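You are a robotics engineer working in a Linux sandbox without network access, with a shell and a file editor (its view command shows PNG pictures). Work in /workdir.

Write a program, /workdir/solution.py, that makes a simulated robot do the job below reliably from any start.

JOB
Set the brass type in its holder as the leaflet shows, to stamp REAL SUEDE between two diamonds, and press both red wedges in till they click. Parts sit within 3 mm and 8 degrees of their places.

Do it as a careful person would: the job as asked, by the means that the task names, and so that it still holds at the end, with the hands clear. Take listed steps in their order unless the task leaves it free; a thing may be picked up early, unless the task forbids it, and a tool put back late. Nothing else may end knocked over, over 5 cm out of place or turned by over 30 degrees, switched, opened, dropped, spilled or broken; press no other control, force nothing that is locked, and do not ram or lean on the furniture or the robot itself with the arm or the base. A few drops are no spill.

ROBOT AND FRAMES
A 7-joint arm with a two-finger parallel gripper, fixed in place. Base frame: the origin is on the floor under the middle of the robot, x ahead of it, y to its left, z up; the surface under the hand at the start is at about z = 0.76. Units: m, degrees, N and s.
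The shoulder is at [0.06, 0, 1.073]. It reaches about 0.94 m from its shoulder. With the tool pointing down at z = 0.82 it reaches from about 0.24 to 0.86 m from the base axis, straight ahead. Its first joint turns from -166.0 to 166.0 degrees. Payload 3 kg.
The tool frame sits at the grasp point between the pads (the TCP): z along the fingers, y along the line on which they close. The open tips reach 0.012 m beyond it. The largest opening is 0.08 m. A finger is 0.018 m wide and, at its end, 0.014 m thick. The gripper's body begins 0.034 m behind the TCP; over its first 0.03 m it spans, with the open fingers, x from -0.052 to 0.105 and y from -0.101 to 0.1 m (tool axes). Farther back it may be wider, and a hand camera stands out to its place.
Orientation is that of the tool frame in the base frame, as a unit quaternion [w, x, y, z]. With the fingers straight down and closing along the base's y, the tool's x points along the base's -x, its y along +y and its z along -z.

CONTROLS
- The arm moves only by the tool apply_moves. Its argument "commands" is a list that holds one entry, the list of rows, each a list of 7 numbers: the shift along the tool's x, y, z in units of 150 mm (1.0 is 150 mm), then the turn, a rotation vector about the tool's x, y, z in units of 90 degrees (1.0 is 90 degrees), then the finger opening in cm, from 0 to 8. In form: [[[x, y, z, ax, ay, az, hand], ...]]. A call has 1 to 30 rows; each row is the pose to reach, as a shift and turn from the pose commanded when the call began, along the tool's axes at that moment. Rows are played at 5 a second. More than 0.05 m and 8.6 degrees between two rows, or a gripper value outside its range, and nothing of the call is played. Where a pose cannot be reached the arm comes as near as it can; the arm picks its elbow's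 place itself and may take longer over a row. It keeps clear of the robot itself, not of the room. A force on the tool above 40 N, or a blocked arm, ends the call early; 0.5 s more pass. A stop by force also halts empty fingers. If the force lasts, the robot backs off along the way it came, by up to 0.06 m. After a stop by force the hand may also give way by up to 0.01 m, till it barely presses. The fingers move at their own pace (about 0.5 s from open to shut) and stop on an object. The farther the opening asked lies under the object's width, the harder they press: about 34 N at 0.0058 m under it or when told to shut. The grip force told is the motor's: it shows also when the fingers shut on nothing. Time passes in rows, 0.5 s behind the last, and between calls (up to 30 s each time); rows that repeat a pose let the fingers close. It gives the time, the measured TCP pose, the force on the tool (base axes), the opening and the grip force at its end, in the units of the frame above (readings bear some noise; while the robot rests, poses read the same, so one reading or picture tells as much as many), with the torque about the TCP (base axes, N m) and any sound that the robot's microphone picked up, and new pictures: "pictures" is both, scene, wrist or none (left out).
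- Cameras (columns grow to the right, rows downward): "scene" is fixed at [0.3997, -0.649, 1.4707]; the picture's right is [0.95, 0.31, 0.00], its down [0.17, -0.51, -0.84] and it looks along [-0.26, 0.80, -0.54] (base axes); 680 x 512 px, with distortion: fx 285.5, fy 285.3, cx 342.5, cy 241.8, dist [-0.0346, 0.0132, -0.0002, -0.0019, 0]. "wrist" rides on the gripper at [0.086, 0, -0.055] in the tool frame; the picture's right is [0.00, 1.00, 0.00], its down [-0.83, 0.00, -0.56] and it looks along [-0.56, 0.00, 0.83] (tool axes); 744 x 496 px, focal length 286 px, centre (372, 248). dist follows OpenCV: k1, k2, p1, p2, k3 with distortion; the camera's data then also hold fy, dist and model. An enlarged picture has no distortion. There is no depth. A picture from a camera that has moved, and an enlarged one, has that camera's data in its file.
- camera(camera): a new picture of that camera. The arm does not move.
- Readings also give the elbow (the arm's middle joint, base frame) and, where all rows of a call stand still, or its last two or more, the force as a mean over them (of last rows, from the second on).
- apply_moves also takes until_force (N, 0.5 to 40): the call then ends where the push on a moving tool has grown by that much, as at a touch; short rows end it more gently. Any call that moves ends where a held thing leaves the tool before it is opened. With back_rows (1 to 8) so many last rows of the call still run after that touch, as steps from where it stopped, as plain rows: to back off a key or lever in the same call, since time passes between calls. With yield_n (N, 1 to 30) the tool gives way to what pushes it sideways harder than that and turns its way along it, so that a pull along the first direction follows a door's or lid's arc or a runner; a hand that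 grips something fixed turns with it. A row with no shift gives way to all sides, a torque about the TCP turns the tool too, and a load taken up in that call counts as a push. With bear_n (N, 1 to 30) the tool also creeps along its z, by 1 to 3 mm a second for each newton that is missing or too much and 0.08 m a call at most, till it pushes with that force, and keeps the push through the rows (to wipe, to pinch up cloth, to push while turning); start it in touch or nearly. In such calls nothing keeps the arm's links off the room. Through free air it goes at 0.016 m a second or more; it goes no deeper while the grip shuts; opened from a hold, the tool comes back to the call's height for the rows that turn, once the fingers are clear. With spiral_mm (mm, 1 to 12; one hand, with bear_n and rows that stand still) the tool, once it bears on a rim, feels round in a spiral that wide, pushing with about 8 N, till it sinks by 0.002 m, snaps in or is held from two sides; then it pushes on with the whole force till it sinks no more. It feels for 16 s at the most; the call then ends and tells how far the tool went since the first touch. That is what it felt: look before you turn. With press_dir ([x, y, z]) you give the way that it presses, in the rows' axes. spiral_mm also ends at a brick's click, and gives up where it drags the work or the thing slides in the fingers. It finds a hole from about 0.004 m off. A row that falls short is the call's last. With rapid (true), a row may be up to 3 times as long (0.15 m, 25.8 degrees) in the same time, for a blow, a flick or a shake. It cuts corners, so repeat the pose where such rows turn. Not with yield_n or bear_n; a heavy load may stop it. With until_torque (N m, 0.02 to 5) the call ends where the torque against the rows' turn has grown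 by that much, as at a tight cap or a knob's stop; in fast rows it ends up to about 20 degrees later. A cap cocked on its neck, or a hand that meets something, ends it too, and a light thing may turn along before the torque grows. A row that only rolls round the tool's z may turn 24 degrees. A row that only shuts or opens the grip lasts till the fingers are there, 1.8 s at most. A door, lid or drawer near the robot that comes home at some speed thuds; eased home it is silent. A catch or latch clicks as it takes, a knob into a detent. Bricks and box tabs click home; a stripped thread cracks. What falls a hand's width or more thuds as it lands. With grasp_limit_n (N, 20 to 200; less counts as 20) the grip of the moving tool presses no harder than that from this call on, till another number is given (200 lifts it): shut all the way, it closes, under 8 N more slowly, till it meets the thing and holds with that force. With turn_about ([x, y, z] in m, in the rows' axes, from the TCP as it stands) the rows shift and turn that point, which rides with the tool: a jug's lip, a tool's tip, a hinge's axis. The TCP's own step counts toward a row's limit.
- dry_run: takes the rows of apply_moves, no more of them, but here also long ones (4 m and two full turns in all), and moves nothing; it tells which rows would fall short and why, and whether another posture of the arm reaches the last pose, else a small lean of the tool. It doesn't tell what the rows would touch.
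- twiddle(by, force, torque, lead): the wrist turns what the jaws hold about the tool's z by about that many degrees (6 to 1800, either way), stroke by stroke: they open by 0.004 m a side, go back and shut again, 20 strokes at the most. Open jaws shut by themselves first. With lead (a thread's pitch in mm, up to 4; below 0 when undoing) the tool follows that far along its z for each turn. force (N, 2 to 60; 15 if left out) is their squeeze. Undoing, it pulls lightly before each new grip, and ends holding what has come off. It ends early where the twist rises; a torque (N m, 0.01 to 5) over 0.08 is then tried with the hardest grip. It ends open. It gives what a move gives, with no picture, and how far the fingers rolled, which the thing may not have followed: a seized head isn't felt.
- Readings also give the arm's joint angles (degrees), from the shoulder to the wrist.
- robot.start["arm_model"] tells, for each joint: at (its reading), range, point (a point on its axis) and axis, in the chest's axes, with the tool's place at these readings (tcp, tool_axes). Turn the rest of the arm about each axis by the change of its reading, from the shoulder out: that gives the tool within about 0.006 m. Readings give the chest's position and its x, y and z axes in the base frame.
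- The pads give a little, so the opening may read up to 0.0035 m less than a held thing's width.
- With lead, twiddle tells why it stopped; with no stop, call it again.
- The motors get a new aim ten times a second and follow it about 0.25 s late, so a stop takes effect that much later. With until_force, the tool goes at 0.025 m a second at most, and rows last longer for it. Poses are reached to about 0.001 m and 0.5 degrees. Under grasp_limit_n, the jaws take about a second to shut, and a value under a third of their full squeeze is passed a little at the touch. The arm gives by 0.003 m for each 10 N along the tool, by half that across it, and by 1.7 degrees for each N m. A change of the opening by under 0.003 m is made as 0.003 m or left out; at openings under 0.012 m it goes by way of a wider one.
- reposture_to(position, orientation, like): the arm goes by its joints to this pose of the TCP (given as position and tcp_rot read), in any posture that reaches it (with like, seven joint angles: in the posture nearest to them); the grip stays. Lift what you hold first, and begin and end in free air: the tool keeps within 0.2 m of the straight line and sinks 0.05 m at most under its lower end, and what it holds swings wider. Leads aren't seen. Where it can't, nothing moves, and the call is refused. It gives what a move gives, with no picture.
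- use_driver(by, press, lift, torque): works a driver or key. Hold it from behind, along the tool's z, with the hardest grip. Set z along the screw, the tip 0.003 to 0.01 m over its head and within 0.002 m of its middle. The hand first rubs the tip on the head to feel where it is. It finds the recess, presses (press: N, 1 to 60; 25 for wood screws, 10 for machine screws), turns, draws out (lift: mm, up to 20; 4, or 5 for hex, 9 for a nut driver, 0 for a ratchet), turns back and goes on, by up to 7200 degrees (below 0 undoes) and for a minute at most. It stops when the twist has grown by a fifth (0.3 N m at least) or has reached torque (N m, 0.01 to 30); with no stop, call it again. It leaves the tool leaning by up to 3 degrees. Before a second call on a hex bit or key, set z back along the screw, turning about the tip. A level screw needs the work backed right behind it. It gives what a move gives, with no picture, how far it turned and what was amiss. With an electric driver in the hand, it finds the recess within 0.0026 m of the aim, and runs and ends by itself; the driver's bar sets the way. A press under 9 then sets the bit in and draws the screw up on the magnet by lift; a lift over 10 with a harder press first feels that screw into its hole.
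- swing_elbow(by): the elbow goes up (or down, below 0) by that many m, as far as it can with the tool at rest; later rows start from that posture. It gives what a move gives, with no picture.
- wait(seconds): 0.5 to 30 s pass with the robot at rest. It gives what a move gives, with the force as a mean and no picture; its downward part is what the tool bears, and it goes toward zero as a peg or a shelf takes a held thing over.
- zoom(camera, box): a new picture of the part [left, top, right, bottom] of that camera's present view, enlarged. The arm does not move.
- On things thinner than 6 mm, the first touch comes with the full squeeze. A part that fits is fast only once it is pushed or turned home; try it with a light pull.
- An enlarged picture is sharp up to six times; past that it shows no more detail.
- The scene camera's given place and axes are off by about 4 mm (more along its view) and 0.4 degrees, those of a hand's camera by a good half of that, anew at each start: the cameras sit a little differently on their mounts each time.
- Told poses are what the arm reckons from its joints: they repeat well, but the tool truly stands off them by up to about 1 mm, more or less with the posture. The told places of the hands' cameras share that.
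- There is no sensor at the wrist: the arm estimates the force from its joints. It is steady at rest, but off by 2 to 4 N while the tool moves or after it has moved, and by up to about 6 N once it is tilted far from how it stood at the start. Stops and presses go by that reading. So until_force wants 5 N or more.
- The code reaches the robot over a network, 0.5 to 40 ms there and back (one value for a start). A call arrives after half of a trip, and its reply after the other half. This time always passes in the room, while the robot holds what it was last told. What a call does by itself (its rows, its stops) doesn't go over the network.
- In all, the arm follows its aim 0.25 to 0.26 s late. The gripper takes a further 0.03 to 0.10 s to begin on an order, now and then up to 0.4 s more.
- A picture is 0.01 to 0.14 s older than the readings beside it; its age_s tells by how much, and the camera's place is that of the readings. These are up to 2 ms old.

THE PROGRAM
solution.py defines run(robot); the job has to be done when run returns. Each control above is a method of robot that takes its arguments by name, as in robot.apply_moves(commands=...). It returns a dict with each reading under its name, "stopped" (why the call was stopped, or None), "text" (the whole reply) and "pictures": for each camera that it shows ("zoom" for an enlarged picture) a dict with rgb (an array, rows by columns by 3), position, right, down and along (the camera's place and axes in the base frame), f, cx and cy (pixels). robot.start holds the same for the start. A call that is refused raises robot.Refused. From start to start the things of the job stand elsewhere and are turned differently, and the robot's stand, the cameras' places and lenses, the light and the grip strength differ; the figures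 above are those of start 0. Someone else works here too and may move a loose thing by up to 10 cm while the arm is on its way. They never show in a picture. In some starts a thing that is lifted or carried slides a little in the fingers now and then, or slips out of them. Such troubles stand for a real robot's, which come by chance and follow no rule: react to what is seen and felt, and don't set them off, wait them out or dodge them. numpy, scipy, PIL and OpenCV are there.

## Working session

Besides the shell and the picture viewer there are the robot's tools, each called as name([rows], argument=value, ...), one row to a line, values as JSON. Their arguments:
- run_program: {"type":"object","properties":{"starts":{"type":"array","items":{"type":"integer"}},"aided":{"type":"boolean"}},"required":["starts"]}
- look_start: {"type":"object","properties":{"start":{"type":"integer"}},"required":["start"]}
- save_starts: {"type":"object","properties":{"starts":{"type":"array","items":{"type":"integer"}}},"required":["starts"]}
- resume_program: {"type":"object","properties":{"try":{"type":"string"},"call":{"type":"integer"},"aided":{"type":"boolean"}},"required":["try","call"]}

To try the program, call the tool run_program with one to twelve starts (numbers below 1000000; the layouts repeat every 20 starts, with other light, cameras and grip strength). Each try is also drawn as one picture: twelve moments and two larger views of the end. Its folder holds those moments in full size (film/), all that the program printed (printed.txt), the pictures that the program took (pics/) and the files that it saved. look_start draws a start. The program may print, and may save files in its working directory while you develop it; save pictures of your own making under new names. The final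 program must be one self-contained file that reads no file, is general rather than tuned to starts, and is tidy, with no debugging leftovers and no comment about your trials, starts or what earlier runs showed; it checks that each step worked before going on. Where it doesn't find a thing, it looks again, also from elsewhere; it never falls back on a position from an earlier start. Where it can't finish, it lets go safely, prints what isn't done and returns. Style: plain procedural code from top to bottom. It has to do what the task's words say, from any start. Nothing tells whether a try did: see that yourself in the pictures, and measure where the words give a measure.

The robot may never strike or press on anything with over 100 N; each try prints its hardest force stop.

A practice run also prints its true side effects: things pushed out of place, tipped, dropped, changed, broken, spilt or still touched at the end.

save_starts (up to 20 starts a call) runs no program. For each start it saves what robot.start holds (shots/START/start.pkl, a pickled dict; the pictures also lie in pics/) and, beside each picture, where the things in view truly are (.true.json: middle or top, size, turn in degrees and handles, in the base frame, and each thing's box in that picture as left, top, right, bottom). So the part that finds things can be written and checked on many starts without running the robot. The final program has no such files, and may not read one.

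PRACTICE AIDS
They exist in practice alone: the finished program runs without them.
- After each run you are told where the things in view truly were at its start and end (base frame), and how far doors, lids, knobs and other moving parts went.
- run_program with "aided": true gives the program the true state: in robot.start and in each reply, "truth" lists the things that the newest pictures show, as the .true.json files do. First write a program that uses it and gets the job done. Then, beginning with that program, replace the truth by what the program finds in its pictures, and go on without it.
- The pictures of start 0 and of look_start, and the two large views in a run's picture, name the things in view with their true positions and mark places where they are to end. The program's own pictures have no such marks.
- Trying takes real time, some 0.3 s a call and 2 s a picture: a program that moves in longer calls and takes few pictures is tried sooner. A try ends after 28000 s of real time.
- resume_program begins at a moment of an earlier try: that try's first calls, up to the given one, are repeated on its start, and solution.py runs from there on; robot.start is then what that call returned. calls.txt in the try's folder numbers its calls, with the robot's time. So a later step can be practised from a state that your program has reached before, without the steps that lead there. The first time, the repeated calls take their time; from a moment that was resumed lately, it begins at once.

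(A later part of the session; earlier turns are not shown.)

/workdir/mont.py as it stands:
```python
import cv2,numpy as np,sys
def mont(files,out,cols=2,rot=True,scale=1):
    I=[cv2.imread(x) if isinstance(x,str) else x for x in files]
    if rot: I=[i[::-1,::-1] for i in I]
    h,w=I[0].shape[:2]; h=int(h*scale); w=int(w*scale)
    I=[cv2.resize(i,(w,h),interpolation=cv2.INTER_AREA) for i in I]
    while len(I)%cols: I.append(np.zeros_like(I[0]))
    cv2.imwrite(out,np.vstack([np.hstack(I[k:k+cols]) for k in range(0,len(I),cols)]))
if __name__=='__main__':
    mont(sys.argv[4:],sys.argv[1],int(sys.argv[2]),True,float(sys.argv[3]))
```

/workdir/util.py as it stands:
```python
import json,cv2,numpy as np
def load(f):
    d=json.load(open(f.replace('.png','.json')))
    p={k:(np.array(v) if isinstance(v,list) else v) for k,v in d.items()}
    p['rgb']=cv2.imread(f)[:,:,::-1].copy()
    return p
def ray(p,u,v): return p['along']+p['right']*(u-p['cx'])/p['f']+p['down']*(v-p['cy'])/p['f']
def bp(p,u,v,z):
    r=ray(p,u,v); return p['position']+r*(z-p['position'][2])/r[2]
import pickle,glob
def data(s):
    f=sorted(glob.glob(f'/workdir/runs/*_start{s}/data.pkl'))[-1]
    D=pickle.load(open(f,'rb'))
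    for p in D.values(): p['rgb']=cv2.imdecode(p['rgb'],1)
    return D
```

View /workdir/pics/m.png

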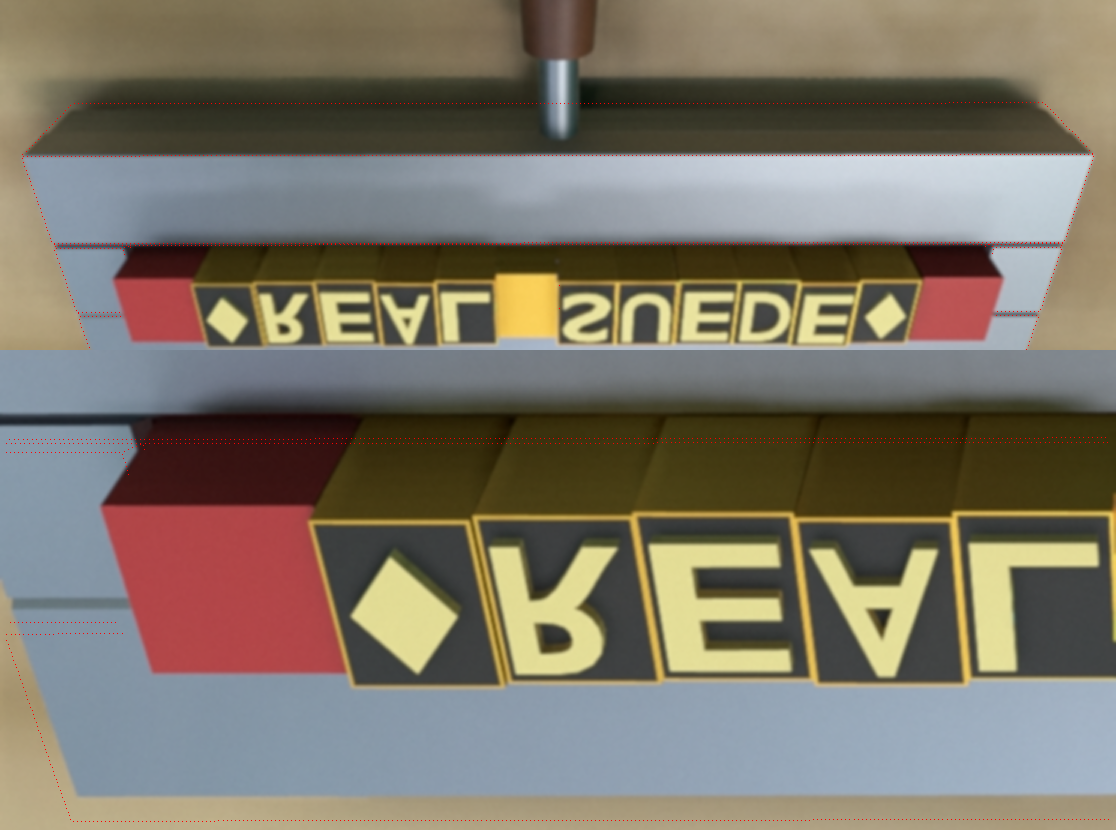

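```bash
cd /workdir && cat > t48.py <<'E'
import glob,os,json,sys,numpy as np
for f in sorted(glob.glob('runs/032_start123/pics/*.json'),key=lambda f:int(os.path.basename(f).split('_')[0]))[-4:]:
    d=json.load(open(f)); print(d['position'],d['along'],d['age_s'])
import pickle
from dev import *
# how much does the told pose still change between the first and later pictures taken at one place?
for d in sorted(glob.glob('/workdir/runs/03[01]*')+glob.glob('/workdir/runs/029*')):
    V,_=pickle.load(open(d+'/views.pkl','rb')); ch=[]
    for k in range(1,len(V)):
        a,b=V[k-1],V[k]
        if a['time']==b['time'] and (k<2 or V[k-2]['time']!=a['time']):
            p=a['told'][1]+150*a['told'][0][:,2]; q=b['told'][1]+150*b['told'][0][:,2]
            ch.append((np.linalg.norm(p-q),k-1,a['told'][1][2]))
    ch=np.array(ch); big=ch[ch[:,0]>.6]
    print(d[-12:],len(ch),'median %.2f'%np.median(ch[:,0]),[(round(float(c),1),int(k),int(z)) for c,k,z in big][:6])
E
python3 t48.py
```

```text
[0.2056, 0.3898, 0.9644] [0.3997, 0.4, -0.8247] 0.134
[0.2054, 0.3897, 0.9635] [0.3992, 0.3995, -0.8252] 0.107
[0.2054, 0.3898, 0.9639] [0.3994, 0.3996, -0.8251] 0.12
[0.2054, 0.3898, 0.964] [0.3994, 0.3996, -0.8251] 0.12
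029_start100 38 median 0.17 [(0.7, 38, 892), (0.8, 49, 892)]
029_start101 44 median 0.23 [(1.1, 72, 892), (1.1, 97, 890)]
029_start102 41 median 0.17 [(0.7, 123, 891)]
029_start103 52 median 0.14 [(0.6, 156, 892)]
029_start104 53 median 0.22 [(0.6, 75, 1155), (0.6, 124, 1154), (0.6, 182, 1154)]
029_start105 59 median 0.13 [(0.9, 73, 892), (0.8, 89, 892), (0.9, 110, 892)]
029_start106 44 median 0.15 [(0.7, 37, 892)]
029_start107 41 median 0.13 [(0.7, 38, 893), (1.0, 103, 891), (0.6, 124, 892)]
029_start108 50 median 0.18 [(0.6, 56, 892), (0.9, 77, 892)]
029_start109 44 median 0.14 [(0.7, 26, 1154), (0.6, 57, 868), (0.9, 110, 891)]
030_start110 39 median 0.22 [(0.8, 87, 893)]
030_start111 51 median 0.19 [(0.7, 62, 892), (0.6, 82, 834)]
030_start112 49 median 0.14 [(0.7, 138, 892)]
030_start113 41 median 0.16 [(1.0, 57, 892)]
030_start114 47 median 0.17 [(0.9, 147, 1154)]
030_start115 57 median 0.14 []
030_start116 48 median 0.10 []
030_start117 42 median 0.17 [(1.0, 65, 892)]
030_start118 46 median 0.19 [(0.9, 101, 892), (0.8, 145, 1153), (0.9, 152, 963)]
030_start119 62 median 0.16 [(0.7, 48, 893), (0.8, 170, 892), (0.7, 198, 892), (0.7, 213, 963)]
031_start103 59 median 0.15 [(0.6, 69, 892), (1.0, 98, 891)]
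031_start111 43 median 0.14 [(0.7, 92, 892)]
031_start120 46 median 0.14 [(1.1, 54, 892), (0.6, 94, 893)]
031_start121 43 median 0.21 [(0.7, 50, 892), (0.7, 53, 892), (0.7, 60, 891), (0.6, 109, 892), (0.8, 118, 891)]
031_start122 42 median 0.23 [(0.6, 17, 1153), (0.9, 42, 893), (0.9, 66, 892), (0.6, 73, 912)]
/031_start77 59 median 0.16 [(0.9, 17, 1151), (0.8, 54, 890), (0.7, 62, 890), (0.7, 65, 889), (0.6, 103, 890)]
```

```bash
cd /workdir && md5sum solution.py final_v1.py && wc -l solution.py && cat src/c_robot.py src/g_job.py
```

```text
36d2d3c833ad6c3449e95578bf0c226a  solution.py
36d2d3c833ad6c3449e95578bf0c226a  final_v1.py
1782 solution.py


# ---------------------------------------------------------------- the arm and its camera

class GiveUp(Exception):
    """The job cannot be carried on."""


def tool_axes(yaw, pitch=0.0):
    """Fingers down, the camera looking along yaw; a pitch above 0 raises the camera's side."""
    return turn(Z, yaw) @ np.diag([-1.0, 1.0, -1.0]) @ turn(Y, pitch)


def note_reading(job, reading, loaded=False):
    """Keeps a reading. Rows count from the last aim, which is taken anew where the tool is off it."""
    w, x, y, z = reading["tcp_rot"]
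    axes = Rotation.from_quat([x, y, z, w]).as_matrix()
    job["tool"] = axes, np.array(reading["position"], float) * 1000
    job["width"] = reading["width"] * 1000
    job["reading"] = reading
    off_axes, off_place = compose(inverse(job["aim"]), job["tool"])
    astray = np.linalg.norm(off_place) > 1.2 or Rotation.from_matrix(off_axes).magnitude() > np.radians(0.7)
    if reading["stopped"] or (astray and not loaded):
        job["aim"] = job["tool"]
        job["yaw"] += wrap(heading(axes[:, 1]) - 90 - job["yaw"])
        job["pitch"] = float(np.degrees(np.arctan2(axes[2, 0], -axes[2, 2])))


def stance(job):
    """Where the tool is aimed: (position, yaw, pitch)."""
    return job["aim"][1], job["yaw"], job["pitch"]


def pose_of(stop):
    return tool_axes(stop[1], stop[2]), np.asarray(stop[0], float)


def between(start, stop, pace):
    """Evenly spaced stances after start, up to stop, at most pace mm and 7.5 degrees apart."""
    first, last = np.r_[start], np.r_[stop]
    count = int(max(np.linalg.norm((last - first)[:3]) / pace, np.linalg.norm((last - first)[3:]) / 7.5)) + 1
    return [(row[:3], row[3], row[4]) for row in np.linspace(first, last, count + 1)[1:]]


def rows_to(job, path):
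    back = inverse(job["aim"])
    return [[*(shift / 150).tolist(), *(Rotation.from_matrix(axes).as_rotvec(degrees=True) / 90).tolist(),
             job["opening"] / 10] for axes, shift in (compose(back, pose_of(stop)) for stop in path)]


def follow(job, stops, pace=30, loaded=False, **options):
    """Takes the tool through the stances, pausing at each. Tells whether nothing stopped it."""
    path = []
    for start, stop in zip([stance(job)] + stops, stops):
        path += path[-1:] + between(start, stop, pace)
    for first in range(0, len(path), 30):
        part = path[first:first + 30]
        reading = job["robot"].apply_moves(commands=[rows_to(job, part)], **options)
        job["aim"], (job["yaw"], job["pitch"]) = pose_of(part[-1]), part[-1][1:]
        note_reading(job, reading, loaded or first + 30 < len(path))
        if reading["stopped"]:
            return False
    return True


def go(job, position, yaw=None, pitch=None, **options):
    stop = position, job["yaw"] if yaw is None else yaw, job["pitch"] if pitch is None else pitch
    return follow(job, [stop], **options)


def set_fingers(job, opening, rows=3, loaded=False, **options):
    job["opening"] = opening
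    reading = job["robot"].apply_moves(commands=[rows_to(job, [stance(job)] * rows)], **options)
    note_reading(job, reading, loaded)


def look(job, points=None, margin=0.0):
    """A picture from the hand: the whole view, or enlarged so that it just holds the points."""
    if points is not None:
        lens = job["lens"]
        eye = compose(job["tool"], CAMERA)
        wide = dict(lens, pose=nudged(eye, job["mount"], eye[0]))
        size = np.array(lens["image"].shape[1::-1], float)
        pixels = np.clip(project(wide, points) + 0.5, 0, size)
        span = np.ptp(pixels, axis=0) + 2 * margin * pixels_per_mm(wide, np.mean(points, 0))
        half = size / 2 * max((span / size).max(), 1 / 6)
        if half[0] < 0.48 * size[0]:
            middle = np.clip((pixels.min(0) + pixels.max(0)) / 2, half, size - half)
            reply = job["robot"].zoom(camera="wrist", box=np.r_[middle - half, middle + half].round(2).tolist())
            return make_view(reply["pictures"]["zoom"], job["mount"])
    return make_view(job["robot"].camera(camera="wrist")["pictures"]["wrist"], job["mount"])


def tool_in(view):
    """The tool's pose when this picture was taken."""
    return compose(view["told"], inverse(CAMERA))


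def screens_in(job, view):
    """The parts of the hand that hide things in this picture."""
    return [placed(body, tool_in(view)) for body in finger_bodies(round(job["width"], 1)) + [PALM]]


# ---------------------------------------------------------------- handling the pieces

SQUEEZE, TOUCH, HARDEST_PRESS = 20, 9, 38
WEDGE_PROUD, LET_FALL, LEEWAY = 2.0, 0.6, 2.7


def off_by(job, stop):
    """The most, in mm or degrees, by which the tool is off this stance."""
    return np.abs(np.r_[stop] - np.r_[stance(job)]).max()


def reach(job, stop, **options):
    """Goes to a stance, and again if the tool came to rest off it. Tells whether it got there."""
    for _ in range(3):
        if not follow(job, [stop], **options):
            return False
        if off_by(job, stop) < 0.1:
            break
    return off_by(job, stop) < 1.8


def travel(job, stop):
    stops = route(job, stop)
    arrived = not stops or follow(job, stops, pace=20 if job["held"] else 35)
    return arrived and (off_by(job, stop) < 0.4 or reach(job, stop))


def rise(job):
    follow(job, [at_height(stance(job), max(job["aim"][1][2], job["holder"][1][2] + CARRY_HEIGHT))], pace=10)


def straighten_arm(job):
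    """If the wrist has flipped over or the elbow has swung out, takes up the plain posture again, high up."""
    roll, bend = job["reading"]["joint angles"][4:6]
    outward = unit((job["tool"][1] - SHOULDER) * [1, 1, 0])
    swung = np.cross(outward, np.array(job["reading"]["elbow"]) * 1000 - SHOULDER)[2]
    if bend > -5 and abs(roll) < 60 + 2 * abs(job["pitch"]) and abs(swung) < 150:
        return
    place = to_world(job["board"], [0, -60, LOOKOUT_HEIGHT])
    follow(job, [at_height(stance(job), place[2]), (place, job["yaw"], job["pitch"])])
    job["yaw"] = yaw = heading(place - SHOULDER)
    x, y, z, w = Rotation.from_matrix(tool_axes(yaw)).as_quat().tolist()
    note_reading(job, job["robot"].reposture_to(position=(place / 1000).tolist(), orientation=[w, x, y, z],
                                                like=[yaw, 0, 0, 100, 0, 80, 0]))


def survey(job, thorough=False):
    """Makes the list of loose pieces anew, from high over the bench; if thorough, from more sides."""
    straighten_arm(job)
    job["loose"] = []
    board = job["board"]
    stations = [(-250, -150, 0), (0, -150, 0), (250, -150, 0)]
    if to_local(board, job["aim"][1])[0] > 0:
        stations.reverse()
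    if thorough:
        stations += [(330, -40, 0), (110, -20, 0), (-110, -20, 0), (-330, -40, 0), (-120, 60, -90), (120, 60, 90)]
    for x, y, swing in stations:
        yaw = heading(board[0][:, 1]) + swing
        place = to_world(board, [x, y, SURVEY_HEIGHT]) + CAMERA[1][0] * turn(Z, yaw)[:, 0]
        if not travel(job, (place, yaw_near(yaw, place), 0.0)):
            continue
        half = 260 if thorough else 150
        region = to_world(board, [(x + dx, y, 0) for dx in (-half, half) for y in (-150, 170)])

        def wanted(spot):
            local = to_local(board, spot)
            return abs(local[0] - x) < half and abs(local[1]) < BOARD_HALF[1] + half - 60

        note_new_pieces(job, look(job, region), wanted)


def refit_holder(job, views):
    """Measures anew from near by where the channel runs. Tells whether it is still about where it was.

    It starts from the last measure that was taken with the hand facing the same way along the channel.
    """
    side = int(job["tool"][0][:, 0] @ job["holder"][0][:, 0] > 0)
    holder = job["holder"] = job["holder by side"][side]
    pieces = pieces_but(job) + ([held_piece(job)] if job["held"] else [])
    screens = screens_in(job, views[0]) + [body_of(piece) for piece in pieces]
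    pose, share, _ = fit(views, HOLDER, holder, (0.3, 1.5, 0.15, 0, 0, 0.5),
                         lattice((1.2, 2), (3, 8), 0, 0, 0, (1, 3)), screens, holder[0])
    if share > 0.35:
        job["holder"] = job["holder by side"][side] = pose
    return share > 0.35


def inspect(job, piece):
    """Looks at a piece and its surroundings from near by. Returns it as it is now, or None if it is gone."""
    view, around = look(job, piece["pose"][1][None], 23), look(job)
    if on_holder(job, piece):
        refit_holder(job, [around])
    fresh = identify(job, view, project(view, piece["pose"][1]), pieces_but(job, piece))
    job["loose"] = [other for other in job["loose"] if other is not piece]
    if not fresh:
        return None
    job["loose"].append(fresh)
    if np.linalg.norm(fresh["pose"][1] - piece["pose"][1]) > 8:
        return dict(fresh)
    note_new_pieces(job, around, lambda spot: np.linalg.norm(spot - fresh["pose"][1]) < 50)
    return fresh


def ready_for(job, grip):
    """Whether the hand is over this grip and has seen the piece from there."""
    return grip["piece"] is job["inspected"] and off_by(job, hover_over(job, grip["stop"])) < 10


def best_grip(job, goal, stuck):
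    """The cheapest grip on what is in the way on the holder, else on what is, or may be, the goal's piece."""
    name, loose = goal["name"], job["loose"]
    in_the_way = sorted((piece for piece in loose if on_holder(job, piece)),
                        key=lambda piece: to_local(job["holder"], piece["pose"][1])[0])
    brass = [piece for piece in loose if piece["name"] in ("type", "spacer") and name != "wedge"]
    groups = [[piece] for piece in in_the_way] + [
        [piece for piece in loose if piece["name"] == name],
        [piece for piece in brass if piece["name"] == "type" and name in GLYPHS or piece.get("score", 2) < CERTAIN]]
    for group in groups:
        for grips in grips_in_turn(job, group, goal, stuck):
            for grip in sorted(grips, key=lambda grip: grip["cost"] - 1.2 * ready_for(job, grip))[:25]:
                if within_reach(job, grip["stop"]):
                    return grip
    return None


def approach(job, goal, stuck):
    """Brings the hand over a piece, with a grip that rests on a look taken from there.

    A piece that is hidden from near by, but keeps showing from high up, is taken by that view.
    """
    job["inspected"], searches, unseen = None, 0, []
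    for attempt in range(16):
        if job["inspected"] is None:
            straighten_arm(job)
        grip = best_grip(job, goal, stuck)
        if grip is None:
            searches += 1
            if searches > 3:
                break
            survey(job, thorough=searches > 1)
            continue
        job["opening"], place = grip["opening"], grip["piece"]["pose"][1]
        if ready_for(job, grip):
            return grip
        seen_enough = attempt - searches > 2 and grip["piece"] is job["inspected"]
        job["inspected"] = None
        if travel(job, hover_over(job, grip["stop"])):
            if seen_enough or sum(np.linalg.norm(place - other) < 4 for other in unseen) > 1:
                return grip
            job["inspected"] = inspect(job, grip["piece"])
            if job["inspected"] is None:
                unseen.append(place)
                survey(job)
    raise GiveUp("no %s was found that the hand can take" % goal["name"])


def drag(job, grip):
    """Sets the shut fingertips on a piece and draws it along to where there is more room."""
    stop = grip["stop"]
    set_fingers(job, 0, 6)
    reach(job, hover_over(job, stop))
    if follow(job, [at_height(stop, stop[0][2] + 12)], pace=6, until_force=TOUCH):
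        follow(job, [at_height(stop, stop[0][2] - 5)], pace=1, loaded=True, until_force=TOUCH - 2)
    go(job, job["aim"][1] + grip["pull"] - 2 * Z, pace=3, loaded=True, until_force=2 * TOUCH)
    rise(job)


def still_held(job):
    return job["width"] > 8 and "left" not in (job["reading"]["stopped"] or "")


def pick(job, grip):
    """Takes the piece and lifts it. Tells whether it is in the hand."""
    stop, piece = grip["stop"], grip["piece"]
    reach(job, hover_over(job, stop))
    if not (reach(job, at_height(stop, stop[0][2] + 14), pace=10, until_force=TOUCH)
            and reach(job, stop, pace=4, until_force=TOUCH)):
        rise(job)
        return False
    in_hand = compose(inverse(job["tool"]), grip["pose"])
    in_hand[1][1] = 0
    set_fingers(job, 0, 8, loaded=True, grasp_limit_n=SQUEEZE)
    if abs(job["width"] + 0.6 - grip["width"]) > 2.5 and (grip["purpose"] == "set" or job["width"] < 8):
        set_fingers(job, grip["opening"], 4)
        rise(job)
        return False
    job["loose"] = [other for other in job["loose"] if other is not piece]
    job["held"] = {"name": piece["name"], "grip": in_hand, "from": stop}
    rise(job)
    return still_held(job)


def check_grip(job):
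    """Measures how the piece sits between the fingers. Returns the picture, or None if that fails."""
    held = job["held"]
    view = look(job, held_piece(job)["pose"][1][None], 23)
    tool, screens = tool_in(view), screens_in(job, view)
    axes, middle = held["grip"]
    across = axes[:, np.abs(axes[1]).argmax()]
    squared = Rotation.align_vectors([Y * np.sign(across[1])], [across])[0]
    guesses = [(squared.as_matrix() @ axes, middle)]
    if squared.magnitude() > np.radians(4):
        guesses += [(turn(squared.as_rotvec(degrees=True), part) @ axes, middle) for part in (0, 0.25, 0.5, 0.75)]
    best = 0.0, None
    for twist, guess in product((0, 12, -12, 24, -24, 36, -36), guesses):
        start = compose(tool, compose((turn(Y, twist), 7 * (Z - turn(Y, twist) @ Z)), guess))
        pose, share, _ = fit([view], SHAPES[held["name"]], start, (3, 0.4, 3, 1, 6, 1),
                             lattice((6, 15), (0.8, 2), (6, 15), 0, (6, 3), 0), screens, tool[0])
        best = max(best, (share, pose), key=lambda entry: entry[0])
        if share > 0.62:
            break
    if best[0] < 0.4:
        return None
    held["grip"] = compose(inverse(tool), best[1])
    return view


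def let_go(job, opening):
    """Takes the load off the tool, opens the fingers and lifts the hand."""
    if job["reading"]["stopped"]:
        go(job, job["aim"][1] + 1.5 * Z, pace=1)
    job["held"] = None
    set_fingers(job, opening, 5)
    rise(job)


def lower(job, stop):
    """Brings the held piece down, slowly at the end, and no farther than its first firm touch."""
    return (follow(job, [at_height(stop, stop[0][2] + 6)], pace=5, until_force=TOUCH)
            and follow(job, [stop], pace=1.5, loaded=True, until_force=TOUCH))


def put_down(job, stop, piece):
    """Lowers the held piece onto the board under this stance and lets go. Tells whether it got there."""
    axes, middle = held_piece(job, pose_of(stop))["pose"]
    drop = middle[2] + lowest_point(SHAPES[piece["name"]][0], axes) - job["board"][1][2]
    lower(job, at_height(stop, stop[0][2] - min(drop, 1.0)))
    if not still_held(job):
        return False
    let_go(job, job["width"] + 9)
    job["loose"].append(piece)
    return True


def put_back(job):
    """Returns the held piece to where it was taken from."""
    stop = job["held"]["from"]
    if travel(job, hover_over(job, stop)):
        lower(job, stop)
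    let_go(job, job["width"] + 6)


def take_stock(job):
    """After a mishap: empties the hand and looks where everything is now."""
    if job["held"] and still_held(job):
        put_back(job)
    job["held"], job["opening"], job["mishap"] = None, 30, True
    rise(job)
    survey(job)


def park(job, pitch, goal):
    """Puts the held piece down on a free part of the board. Tells whether it got there."""
    for _ in range(5):
        for stop, piece, then in parkings(job, job["held"], pitch, goal):
            if within_reach(job, stop) and (not then or any(within_reach(job, grip["stop"]) for grip in then)):
                break
        else:
            return False
        if not travel(job, hover_over(job, stop)) or not still_held(job):
            return False
        check_grip(job)
        if not note_new_pieces(job, look(job), lambda seen: np.linalg.norm(seen - piece["pose"][1]) < 50):
            return put_down(job, stop, piece)
    return False


def fetch(job, goal):
    """Gets the goal's piece upright into the hand, first freeing it or standing it up if need be."""
    misses = 0
    for _ in range(24):
        grip = approach(job, goal, stuck=misses == 3)
        if grip["purpose"] == "drag":
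            drag(job, grip)
            take_stock(job)
            misses = 0
        elif not pick(job, grip):
            misses += 1
            if job["held"]:
                take_stock(job)
        elif grip["purpose"] == "set":
            return
        elif park(job, grip["release"], goal):
            misses = 0
        else:
            take_stock(job)
    raise GiveUp("the %s could not be taken upright" % goal["name"])


# ---------------------------------------------------------------- setting the row

def insert(job, index):
    """Lowers the held piece into the channel. Tells whether it is in.

    It comes down a little off its neighbour and is slid up to it: type in the channel, a wedge just over it.
    """
    name, held, gap = ROW[index], job["held"], 2.0

    def stance_for(aside, above):
        piece = compose(job["holder"], (np.eye(3), SLOTS[index] - aside * X + above * Z))
        return stance_of(compose(piece, inverse(held["grip"])))

    def feel_to(aside, above, pace):
        return follow(job, [stance_for(aside, above)], pace=pace, loaded=True, until_force=TOUCH)

    for _ in range(4):
        if not travel(job, stance_for(gap, 30)) or not still_held(job):
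            return False
        before = held["grip"]
        view = check_grip(job)
        if not refit_holder(job, [look(job)] + ([view] if view else [])):
            put_back(job)
            get_bearings(job)
            return False
        pad = to_local(held["grip"], [(x, 0, z) for x in (-PAD_HALF, PAD_HALF) for z in (-5, TIP)])
        if view is None or pad[:, 0].max() > SIZES[name][0] / 2 + 1.2 or abs(stance_for(0, 0)[2]) > 8:
            return False
        if np.linalg.norm(held["grip"][1] - before[1]) > 3 or np.trace(held["grip"][0] @ before[0].T) < 2.995:
            continue
        if reach(job, stance_for(gap, 26), pace=4) and feel_to(gap, 14, 4):
            if name == "wedge":
                follow(job, [stance_for(0, 13)], pace=0.6, loaded=True)
            down = feel_to(0, WEDGE_PROUD, 1.5) if name == "wedge" else feel_to(gap, LET_FALL, 1.5)
            above = to_local(job["holder"], held_piece(job)["pose"][1])[2] - SLOTS[index][2]
            if down or still_held(job) and above < 3:
                if name != "wedge":
                    follow(job, [stance_for(0, LET_FALL if down else max(above, 0) + 0.4)], pace=0.6, loaded=True)
                let_go(job, SIZES[name][1] + 6)
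                return True
        rise(job)
        gap *= 1.5
    return False


def sits_in_place(job, index, view, proud=0.0):
    """The pose in the holder of the piece at this place of the row, if it sits well there; else None."""
    name, holder = ROW[index], job["holder"]
    neighbours = [piece for k, piece in enumerate(pieces_but(job)) if k != index or index >= len(job["set"])]
    screens = furniture(job) + screens_in(job, view) + [body_of(piece) for piece in neighbours]
    pose, share, _ = fit([view], SHAPES[name], compose(holder, (np.eye(3), SLOTS[index] + proud * Z)),
                         (2, 0.5, 0.1, 0, 0, 1), lattice((3.5, 12), (1.5, 5), (0.8, 1), 0, 0, 0), screens, holder[0], 4)
    local = compose(inverse(holder), pose)
    if name in GLYPHS:
        match, read, turned = read_face(view, pose, 0.6, (0,) if name in ALIKE else (0, 180), 0.2)
        share *= match > 0.7 and read == name and turned[0][:, 0] @ pose[0][:, 0] > 0
    if share < 0.4 or abs(local[1][0] - SLOTS[index][0]) > LEEWAY:
        return None
    return local[0], np.r_[local[1][:2], SLOTS[index][2]]


def check_row(job):
    """Reads the row from above. Returns the places whose pieces do not sit well."""
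    for _ in range(3):
        holder = job["holder"]
        place = to_world(holder, [0, -35, 140])
        travel(job, (place, yaw_near(heading(holder[0][:, 1]), place), 0.0))
        view = look(job, holder_corners(holder), 5)
        screens = screens_in(job, view) + [body_of(piece) for piece in pieces_but(job)]
        pose, share, _ = fit([view], HOLDER + HOLDER_ENDS, holder, (2, 2, 2, 0, 0, 0.5),
                             lattice((3, 6), (3, 6), (2, 4), 0, 0, (1, 2)), screens, holder[0])
        if share > 0.35:
            break
        get_bearings(job)
    else:
        raise GiveUp("the holder could not be seen well enough to check the row")
    job["holder"], faults = pose, []
    for index in range(len(job["set"])):
        if index % 5 == 0:
            view = look(job, to_world(pose, np.array(SLOTS[index:index + 5]) + 10 * Z), 12)
        seat = sits_in_place(job, index, view)
        if seat:
            job["set"][index] = seat
        else:
            faults.append(index)
    return faults


def type_is_right(job):
    """Checks the type in the row. From its first fault on, the pieces count as loose again."""
    faults = [index for index in check_row(job) if ROW[index] != "wedge"]
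    if faults:
        del job["set"][faults[0]:]
        survey(job)
    return not faults


def press_wedge(job, index, yaw):
    """Pushes the wedge down with the shut fingertips, a little at a time. Tells whether it clicked."""
    top = SLOTS[index] + [3.5 * np.sign(SLOTS[index][0]), 0, SIZES["wedge"][2] / 2 + WEDGE_PROUD + TIP]
    travel(job, hover_over(job, (to_world(job["holder"], top), yaw, 0.0)))
    refit_holder(job, [look(job)])
    stop = to_world(job["holder"], top), yaw, 0.0
    set_fingers(job, 0, 6)
    reach(job, at_height(stop, stop[0][2] + 12), pace=8)
    reach(job, at_height(stop, stop[0][2] + 2), pace=3)
    idle, clicked = job["reading"]["contact_force"][2], False
    for depth in np.arange(2, 26, 2.0):
        moved = follow(job, [at_height(stop, stop[0][2] - depth)], pace=1.5, loaded=True)
        clicked = bool(job["reading"].get("heard"))
        if clicked or not moved or job["reading"]["contact_force"][2] - idle > HARDEST_PRESS - 5:
            break
    follow(job, [at_height(stop, stop[0][2] + 8)], pace=4)
    rise(job)
    return clicked


def set_piece(job, index):
    """Gets the right piece into this place of the row, and presses it home if it is a wedge.

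    The type is checked before the last wedge goes in, and again before that locks it.
    """
    wedge, last = ROW[index] == "wedge", index == len(ROW) - 1
    if last and not type_is_right(job):
        return
    for _ in range(12):
        goal = {"name": ROW[index], "pose": compose(job["holder"], (STANDING, SLOTS[index]))}
        fetch(job, goal)
        if insert(job, index):
            view, yaw = look(job, goal["pose"][1][None] + 8 * Z, 24), job["yaw"]
            seat = sits_in_place(job, index, view, WEDGE_PROUD * wedge)
            if seat and last and not type_is_right(job):
                return
            if seat and (not wedge or press_wedge(job, index, yaw) or press_wedge(job, index, yaw)):
                job["set"].append(seat)
                return
        elif job["held"] and still_held(job) and park(job, 0.0, goal):
            continue
        take_stock(job)
    raise GiveUp("the %s would not go into its place" % ROW[index])


def restore(job, home):
    """Stands a spare letter on its old place again, if a falling piece has upset it."""
    for _ in range(5):
        for piece in job["loose"]:
            axes, shift = compose(inverse(home["pose"]), piece["pose"])
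            if piece["name"] == home["name"] and np.linalg.norm(shift) < 35 and (
                    abs(axes[0, 0]) if home["name"] == "O" else axes[0, 0]) > np.cos(np.radians(20)):
                return
        fetch(job, home)
        stop = stance_of(compose(home["pose"], inverse(job["held"]["grip"])))
        if travel(job, hover_over(job, stop)) and still_held(job):
            put_down(job, stop, home)
        take_stock(job)
    raise GiveUp("the spare %s could not be stood on its place again" % home["name"])


def get_bearings(job):
    job["opening"] = 80
    find_holder(job)
    calibrate(job)
    find_board(job)
    scan_room(job)
    survey(job)


def withdraw(job):
    """Sets down whatever is in the hand, right under it if there is no way back, and lifts the hand clear."""
    if job["held"] and still_held(job):
        try:
            put_back(job)
        except GiveUp:
            lower(job, at_height(stance(job), BENCH_LEVEL + GRIP_HEIGHT))
            let_go(job, job["width"] + 6)
    go(job, at_height(stance(job), max(job["aim"][1][2], BENCH_LEVEL + 100))[0])


def run(robot):
    job = {"robot": robot, "aim": (np.eye(3), np.zeros(3)), "yaw": 0.0, "pitch": 0.0, "opening": 80,
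           "mount": np.zeros(6), "lens": make_view(robot.start["pictures"]["wrist"]),
           "set": [], "loose": [], "held": None, "mishap": False}
    note_reading(job, robot.start)
    try:
        get_bearings(job)
        spares = [piece for piece in job["loose"] if piece["name"] in GLYPHS and piece["name"] not in ROW]
        for _ in range(3 * len(ROW)):
            set_piece(job, len(job["set"]))
            if len(job["set"]) == len(ROW):
                break
        else:
            raise GiveUp("the row would not stay in place")
        if job["mishap"]:
            survey(job)
            for home in spares:
                restore(job, home)
        faults = check_row(job)
        for index in faults:
            print("Not done: piece %d from the right (%s) does not sit well." % (index + 1, ROW[index]))
        if not faults:
            print("Done: the row is set and both wedges have clicked.")
    except (GiveUp, robot.Refused) as trouble:
        print("Not done: %s. Still to set: %s." % (trouble, ", ".join(ROW[len(job["set"]):]) or "nothing"))
        withdraw(job)
```

```bash
cd /workdir; ls; cat build.sh
```

```text
build.sh
cal.pkl
dev.py
drop_harness.py
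e1.py
e2.py
e3.py
e4.py
f.sh
final_v1.py
glyphs.pkl
good_v1.py
good_v2.py
good_v3.py
good_v4.py
good_v5.py
good_v6.py
lib0.py
mont.py
mounts.pkl
odd.py
odd2.py
pics
runs
shots
show.py
solution.py
src
start0
t1.py
t10.py
t11.py
t12.py
t13.py
t14.py
t15.py
t16.py
t17.py
t18.py
t19.py
t2.py
t20.py
t21.py
t22.py
t23.py
t24.py
t25.py
t26.py
t27.py
t28.py
t29.py
t3.py
t30.py
t31.py
t32.py
t33.py
t34.py
t35.py
t36.py
t37.py
t38.py
t39.py
t4.py
t40.py
t41.py
t42.py
t43.py
t44.py
t45.py
t46.py
t47.py
t48.py
t5.py
t6.py
t7.py
t8.py
t9.py
tab.py
util.py
#!/bin/bash
cd /workdir
if [ "$1" = final ]; then cat src/[a-y]_*.py > solution.py; else cat src/[a-z]_*.py > solution.py; fi
if [ "$1" = drop ]; then cat drop_harness.py >> solution.py; fi
python3 -c "compile(open('solution.py').read(),'s','exec')"
```

```bash
cd /workdir && cat t48.py; sed -n 1,400p src/d_site.py
```

```text
import glob,os,json,sys,numpy as np
for f in sorted(glob.glob('runs/032_start123/pics/*.json'),key=lambda f:int(os.path.basename(f).split('_')[0]))[-4:]:
    d=json.load(open(f)); print(d['position'],d['along'],d['age_s'])
import pickle
from dev import *
# how much does the told pose still change between the first and later pictures taken at one place?
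for d in sorted(glob.glob('/workdir/runs/03[01]*')+glob.glob('/workdir/runs/029*')):
    V,_=pickle.load(open(d+'/views.pkl','rb')); ch=[]
    for k in range(1,len(V)):
        a,b=V[k-1],V[k]
        if a['time']==b['time'] and (k<2 or V[k-2]['time']!=a['time']):
            p=a['told'][1]+150*a['told'][0][:,2]; q=b['told'][1]+150*b['told'][0][:,2]
            ch.append((np.linalg.norm(p-q),k-1,a['told'][1][2]))
    ch=np.array(ch); big=ch[ch[:,0]>.6]
    print(d[-12:],len(ch),'median %.2f'%np.median(ch[:,0]),[(round(float(c),1),int(k),int(z)) for c,k,z in big][:6])


# ---------------------------------------------------------------- finding the holder and the room around it

BENCH_LEVEL = 760.0
LOOKOUT_HEIGHT, SURVEY_HEIGHT, REACH = 430.0, 330.0, 860.0
WOOD = 190, 175, 135
CELL, ROOM_LOW, ROOM_HIGH = 4.0, np.array([-600, -360, -12.0]), np.array([600, 360, 300.0])


def tints(image):
    """Yellowness and brightness, in a form that a camera's exposure and colour cast only shift."""
    green, blue = np.log(image[..., 1] + 10), np.log(image[..., 2] + 10)
    return np.dstack([green - blue, 0.6 * green]).astype(np.float32)


def best_match(view, xs, ys, patches, bodies, height):
    """The pose at which a wide picture looks most like a thing, and how much so.

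    The thing is given as coloured patches (xs, ys, colour) at a height over the board, and as bodies.
    """
    xs, ys = np.arange(*xs, 3.0), np.arange(*ys, 3.0)
    pattern = np.zeros((len(ys), len(xs), 3), np.float32)
    for (left, right), (near, far), colour in patches:
        pattern[np.ix_((ys > near) & (ys < far), (xs > left) & (xs < right))] = colour
    pattern = tints(cv2.GaussianBlur(pattern, (0, 0), 1))
    image, span = tints(view["image"]), np.arange(-540, 541, 3.0)
    middle = on_level(view, view["centre"] * [1, 0.7], BENCH_LEVEL + BOARD_THICK)
    guesses = []
    for yaw in range(0, 360, 4):
        frame = turn(Z, yaw), middle
        grid = plane_grid(frame, span, span, height)
        pixels = project(view, grid)
        scores = cv2.matchTemplate(sample(image, pixels), pattern, cv2.TM_CCOEFF_NORMED)
        usable = ndimage.binary_erosion(in_picture(view, pixels), iterations=12)
        usable &= np.hypot(grid[..., 0], grid[..., 1]) < REACH
        scores *= usable[(ys < 0).sum():, (xs < 0).sum():][:scores.shape[0], :scores.shape[1]]
        row, column = np.unravel_index(scores.argmax(), scores.shape)
        guesses.append((scores.max(), (frame[0], to_world(frame, [span[column] - xs[0], span[row] - ys[0], 0]))))
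    fitted = []
    for score, pose in sorted(guesses, key=lambda guess: -guess[0])[:25]:
        pose, share, _ = fit([view], bodies, pose, (5, 5, 0, 0, 0, 3),
                             lattice((6, 3), (6, 3), 0, 0, 0, (2, 4)), axes=pose[0], spacing=3)
        fitted.append((pose, score + share))
    return max(fitted, key=lambda guess: guess[1])


def about(half):
    return [(-h, h) for h in half]


def holder_corners(pose):
    return to_world(pose, np.vstack([body["corners"] for body in HOLDER]))


def yaw_near(yaw, position):
    """The same direction as yaw, counted so that the wrist is as far as can be from its stops."""
    middle = heading(position - SHOULDER) + WRIST_MIDDLE
    return middle + wrap(yaw - middle)


def find_holder(job):
    """Looks down from high up, from one side after another, till a close look confirms the holder."""
    patches = [(*about((999, 999)), WOOD), (*about(HOLDER_HALF), (175, 190, 210)),
               (*about(CHANNEL_HALF), (120, 130, 145)), ((-8, 8), (-113, -45), (100, 75, 65))]
    top = BENCH_LEVEL + LOOKOUT_HEIGHT
    go(job, np.r_[job["aim"][1][:2], top])
    first = heading(job["aim"][1])
    for swing, radius in ((0, 360), (-30, 400), (30, 400), (0, 500), (70, 400), (35, 400), (-20, 400), (-70, 400)):
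        bearing = np.clip(first + swing, -150, 150)
        go(job, turn(Z, bearing) @ [radius, 0, top], bearing, 0)
        pose, score = best_match(look(job), (-126, 127), (-126, 46), patches, HOLDER + [HANDLE], HOLDER_TOP - 4)
        if score < 0.8:
            continue
        above = to_world(pose, [0, -20, SURVEY_HEIGHT])
        go(job, above, yaw_near(heading(pose[0][:, 1]), above))
        view = look(job, holder_corners(pose), 25)
        pose, share, _ = fit([view], HOLDER, pose, (8, 8, 5, 0, 0, 2),
                             lattice((14, 10), (14, 10), 0, 0, 0, (1.5, 2)), axes=pose[0])
        if share > 0.45:
            job["holder"] = pose
            return
    raise GiveUp("the holder was not found")


def calibrate(job):
    """Measures how the camera sits on its mount, from its own pads and three views of the level holder.

    The arm's own error depends on its posture, so each view gets its own place for the holder.
    """
    holder, pads, sights = job["holder"], [], []
    ahead = yaw_near(heading(holder[0][:, 1]), holder[1])
    go(job, to_world(holder, [0, -20, 120]), ahead)
    for opening in (24, 80):
        set_fingers(job, opening, 5)
        outline = pad_outline(job["width"])
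        view = look(job, to_world(job["tool"], outline["corners"]), 10)
        tool = tool_in(view)
        matches = fit([view], [outline], tool, (4, 4, 4, 0, 0, 0), lattice((9, 13), (9, 13), (9, 13), 0, 0, 0),
                      axes=tool[0], spacing=4)[2]
        pads += [(tool, 3, match) for match in matches]
    for swing, forward in ((-75, -20), (0, 20), (85, -20)):
        go(job, to_world(holder, [0, 0, 120]) + forward * turn(Z, ahead + swing)[:, 0], ahead + swing)
        view = look(job, holder_corners(holder), 12)
        sights += fit([view], HOLDER + HOLDER_ENDS, holder, (6, 6, 6, 0.5, 0.5, 1),
                      lattice((12, 12), (12, 12), (10, 8), 0, 0, 0), screens_in(job, view))[2]

    def holders(errors):
        return [nudged(holder, np.r_[shift, 0, 0, errors[6]]) for shift in errors[7:].reshape(-1, 3)]

    def misses(errors):
        out = []
        for pose, weight, (view, points, pixels, normals, trust) in pads + list(zip(holders(errors), (1,) * 3, sights)):
            mounted = dict(view, pose=nudged(view["told"], errors[:6], view["told"][0]))
            across = ((project(mounted, to_world(pose, points)) - pixels) * normals).sum(1)
            out.append(weight * across * np.sqrt(trust) / pixels_per_mm(view, pose[1]))
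        return np.concatenate(out)

    if len(pads) < 2 or len(sights) < 3:
        raise GiveUp("the camera could not be calibrated")
    errors = least_squares(misses, np.zeros(16), loss="soft_l1", f_scale=0.3).x
    job["mount"] = errors[:6]
    facing_right, job["holder"], facing_left = holders(errors)
    job["holder by side"] = [facing_right, facing_left]


def find_board(job):
    """Finds the board under the holder, and its colour in this light."""
    holder = job["holder"]
    go(job, to_world(holder, [0, -60, SURVEY_HEIGHT]), yaw_near(heading(holder[0][:, 1]), holder[1]))
    view = look(job)
    patches = [(*about((999, 999)), (120, 140, 175)), (*about(BOARD_HALF), WOOD)]
    axes, origin = best_match(view, (-330, 331), (-126, 127), patches, [BOARD], 0)[0]
    axes = axes if axes[:, 0] @ holder[0][:, 0] > 0 else turn(Z, 180) @ axes
    board, share, _ = fit([view], [BOARD], (axes, np.r_[origin[:2], holder[1][2]]), (3, 3, 0, 0, 0, 1),
                          lattice((3, 3), (3, 3), 0, 0, 0, 0), [placed(body, holder) for body in HOLDER], axes)
    if share < 0.25:
        raise GiveUp("the board was not found")
    job["board"] = board
    grid = plane_grid(board, np.arange(-280, 280, 5.0), np.arange(-90, 20, 5.0))
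    job["wood"] = np.median(sample(view["image"], project(view, grid)), axis=(0, 1))


def stereo_heights(board, view, partner, ground):
    """How high over the board the surface is that the view shows in front of each of the ground points."""
    eye, other = to_local(board, [view["pose"][1], partner["pose"][1]])
    frame = compose(board, (turn(Z, heading(other - eye)), eye * [1, 1, 0]))
    grain, span = 1.5, np.arange(-540, 541, 1.5)
    grid = plane_grid(frame, span, span)
    pair = [sample(v["image"], project(v, grid)).astype(np.uint8) for v in (view, partner)]
    matcher = cv2.StereoSGBM_create(-16, 96, 5, P1=600, P2=3600, disp12MaxDiff=1, uniquenessRatio=8,
                                    speckleWindowSize=100, speckleRange=1)
    shift = matcher.compute(*pair) / 16
    heights = np.where(shift > -15, eye[2] * shift / (shift + np.linalg.norm(other - eye) / grain), np.nan)
    at = (to_local(frame, ground) - span[0]) / grain
    return ndimage.map_coordinates(heights, [at[..., 1], at[..., 0]], order=0, cval=np.nan)


def surface_points(board, view, partners):
    """Points, in the board's frame, on whose height two pairs of pictures with crossed baselines agree."""
    wide, high = view["image"].shape[1::-1]
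    pixels = np.stack(np.meshgrid(np.arange(8, wide - 8, 1.5), np.arange(4, 0.78 * high, 1.5)), -1)
    ground = on_level(view, pixels, board[1][2])
    first, second = (stereo_heights(board, view, partner, ground) for partner in partners)
    sure = np.abs(first - second) < 10
    eye, ground = to_local(board, view["pose"][1]), to_local(board, ground[sure])
    return ground + (first + second)[sure, None] / 2 / eye[2] * (eye - ground)


def leaflet_body(points):
    """The tent of the leaflet, completed from the points on its front panel."""
    panel = points[(points[:, 2] > 110) & (points[:, 2] < 215)]
    for limit in (40, 15, 6, 4):
        if len(panel) < 300:
            return []
        rows = np.c_[panel[:, :2], np.ones(len(panel))]
        plane = np.linalg.lstsq(rows, panel[:, 2], rcond=None)[0]
        slope = np.linalg.norm(plane[:2])
        panel = panel[np.abs(rows @ plane - panel[:, 2]) < limit * np.hypot(1, slope)]
    if slope < 1:
        return []
    axes = turn(Z, heading(plane) - 90)
    ends = np.percentile(panel @ axes[:, 0], [0.5, 99.5])
    near = ends[np.abs(ends).argmin()]
    front, ridge = (np.array([-BOARD_THICK, LEAFLET_HIGH - BOARD_THICK]) - plane[2]) / slope
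    section = (front, -BOARD_THICK), (ridge, LEAFLET_HIGH - BOARD_THICK), (front + LEAFLET_DEEP, -BOARD_THICK)
    return [solid([axes @ (x, y, z) for x in (near, near + np.sign(near) * LEAFLET_WIDE) for y, z in section])]


def map_obstacles(job, points):
    """Tabulates, in the board's frame, the distance to all that stands up around the board."""
    shape = ((ROOM_HIGH - ROOM_LOW) / CELL).astype(int)
    cells = np.rint((points - ROOM_LOW) / CELL).astype(int)
    beside = (np.abs(points[:, :2]) > np.add(BOARD_HALF, 8)).any(1)
    keep = ((cells >= 0) & (cells < shape)).all(1) & (points[:, 2] > 26) & beside
    tops = np.full(shape[:2], -1)
    np.maximum.at(tops, tuple(cells[keep, :2].T), cells[keep, 2])
    tops = ndimage.median_filter(ndimage.grey_closing(tops, 5), 3)
    filled = np.arange(shape[2]) <= tops[..., None]
    leaflet = leaflet_body(points[keep])
    centres = np.moveaxis(np.indices(shape, np.float32), 0, -1) * CELL + ROOM_LOW.astype(np.float32)
    for body in leaflet:
        filled |= np.array([clearance(body, sheet) < CELL / 2 for sheet in centres])
    filled[0, 0, 0] = True
    job["distances"] = ndimage.distance_transform_edt(~filled, CELL).astype(np.float32)
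    job["leaflet"] = [placed(body, job["board"]) for body in leaflet]


def scan_room(job):
    """Takes stereo pictures along the board, from above everything, and maps the obstacles."""
    board, points = job["board"], []
    for x in (0, -250, 250):
        views = []
        for dx, dy in ((0, -50), (0, 0), (50, 0)):
            place = to_world(board, [x + dx, dy - 10, SURVEY_HEIGHT])
            go(job, place, yaw_near(heading(board[0][:, 1]), place))
            views.append(look(job))
        points.append(surface_points(board, views[1], views[::2]))
    map_obstacles(job, np.vstack(points))
```

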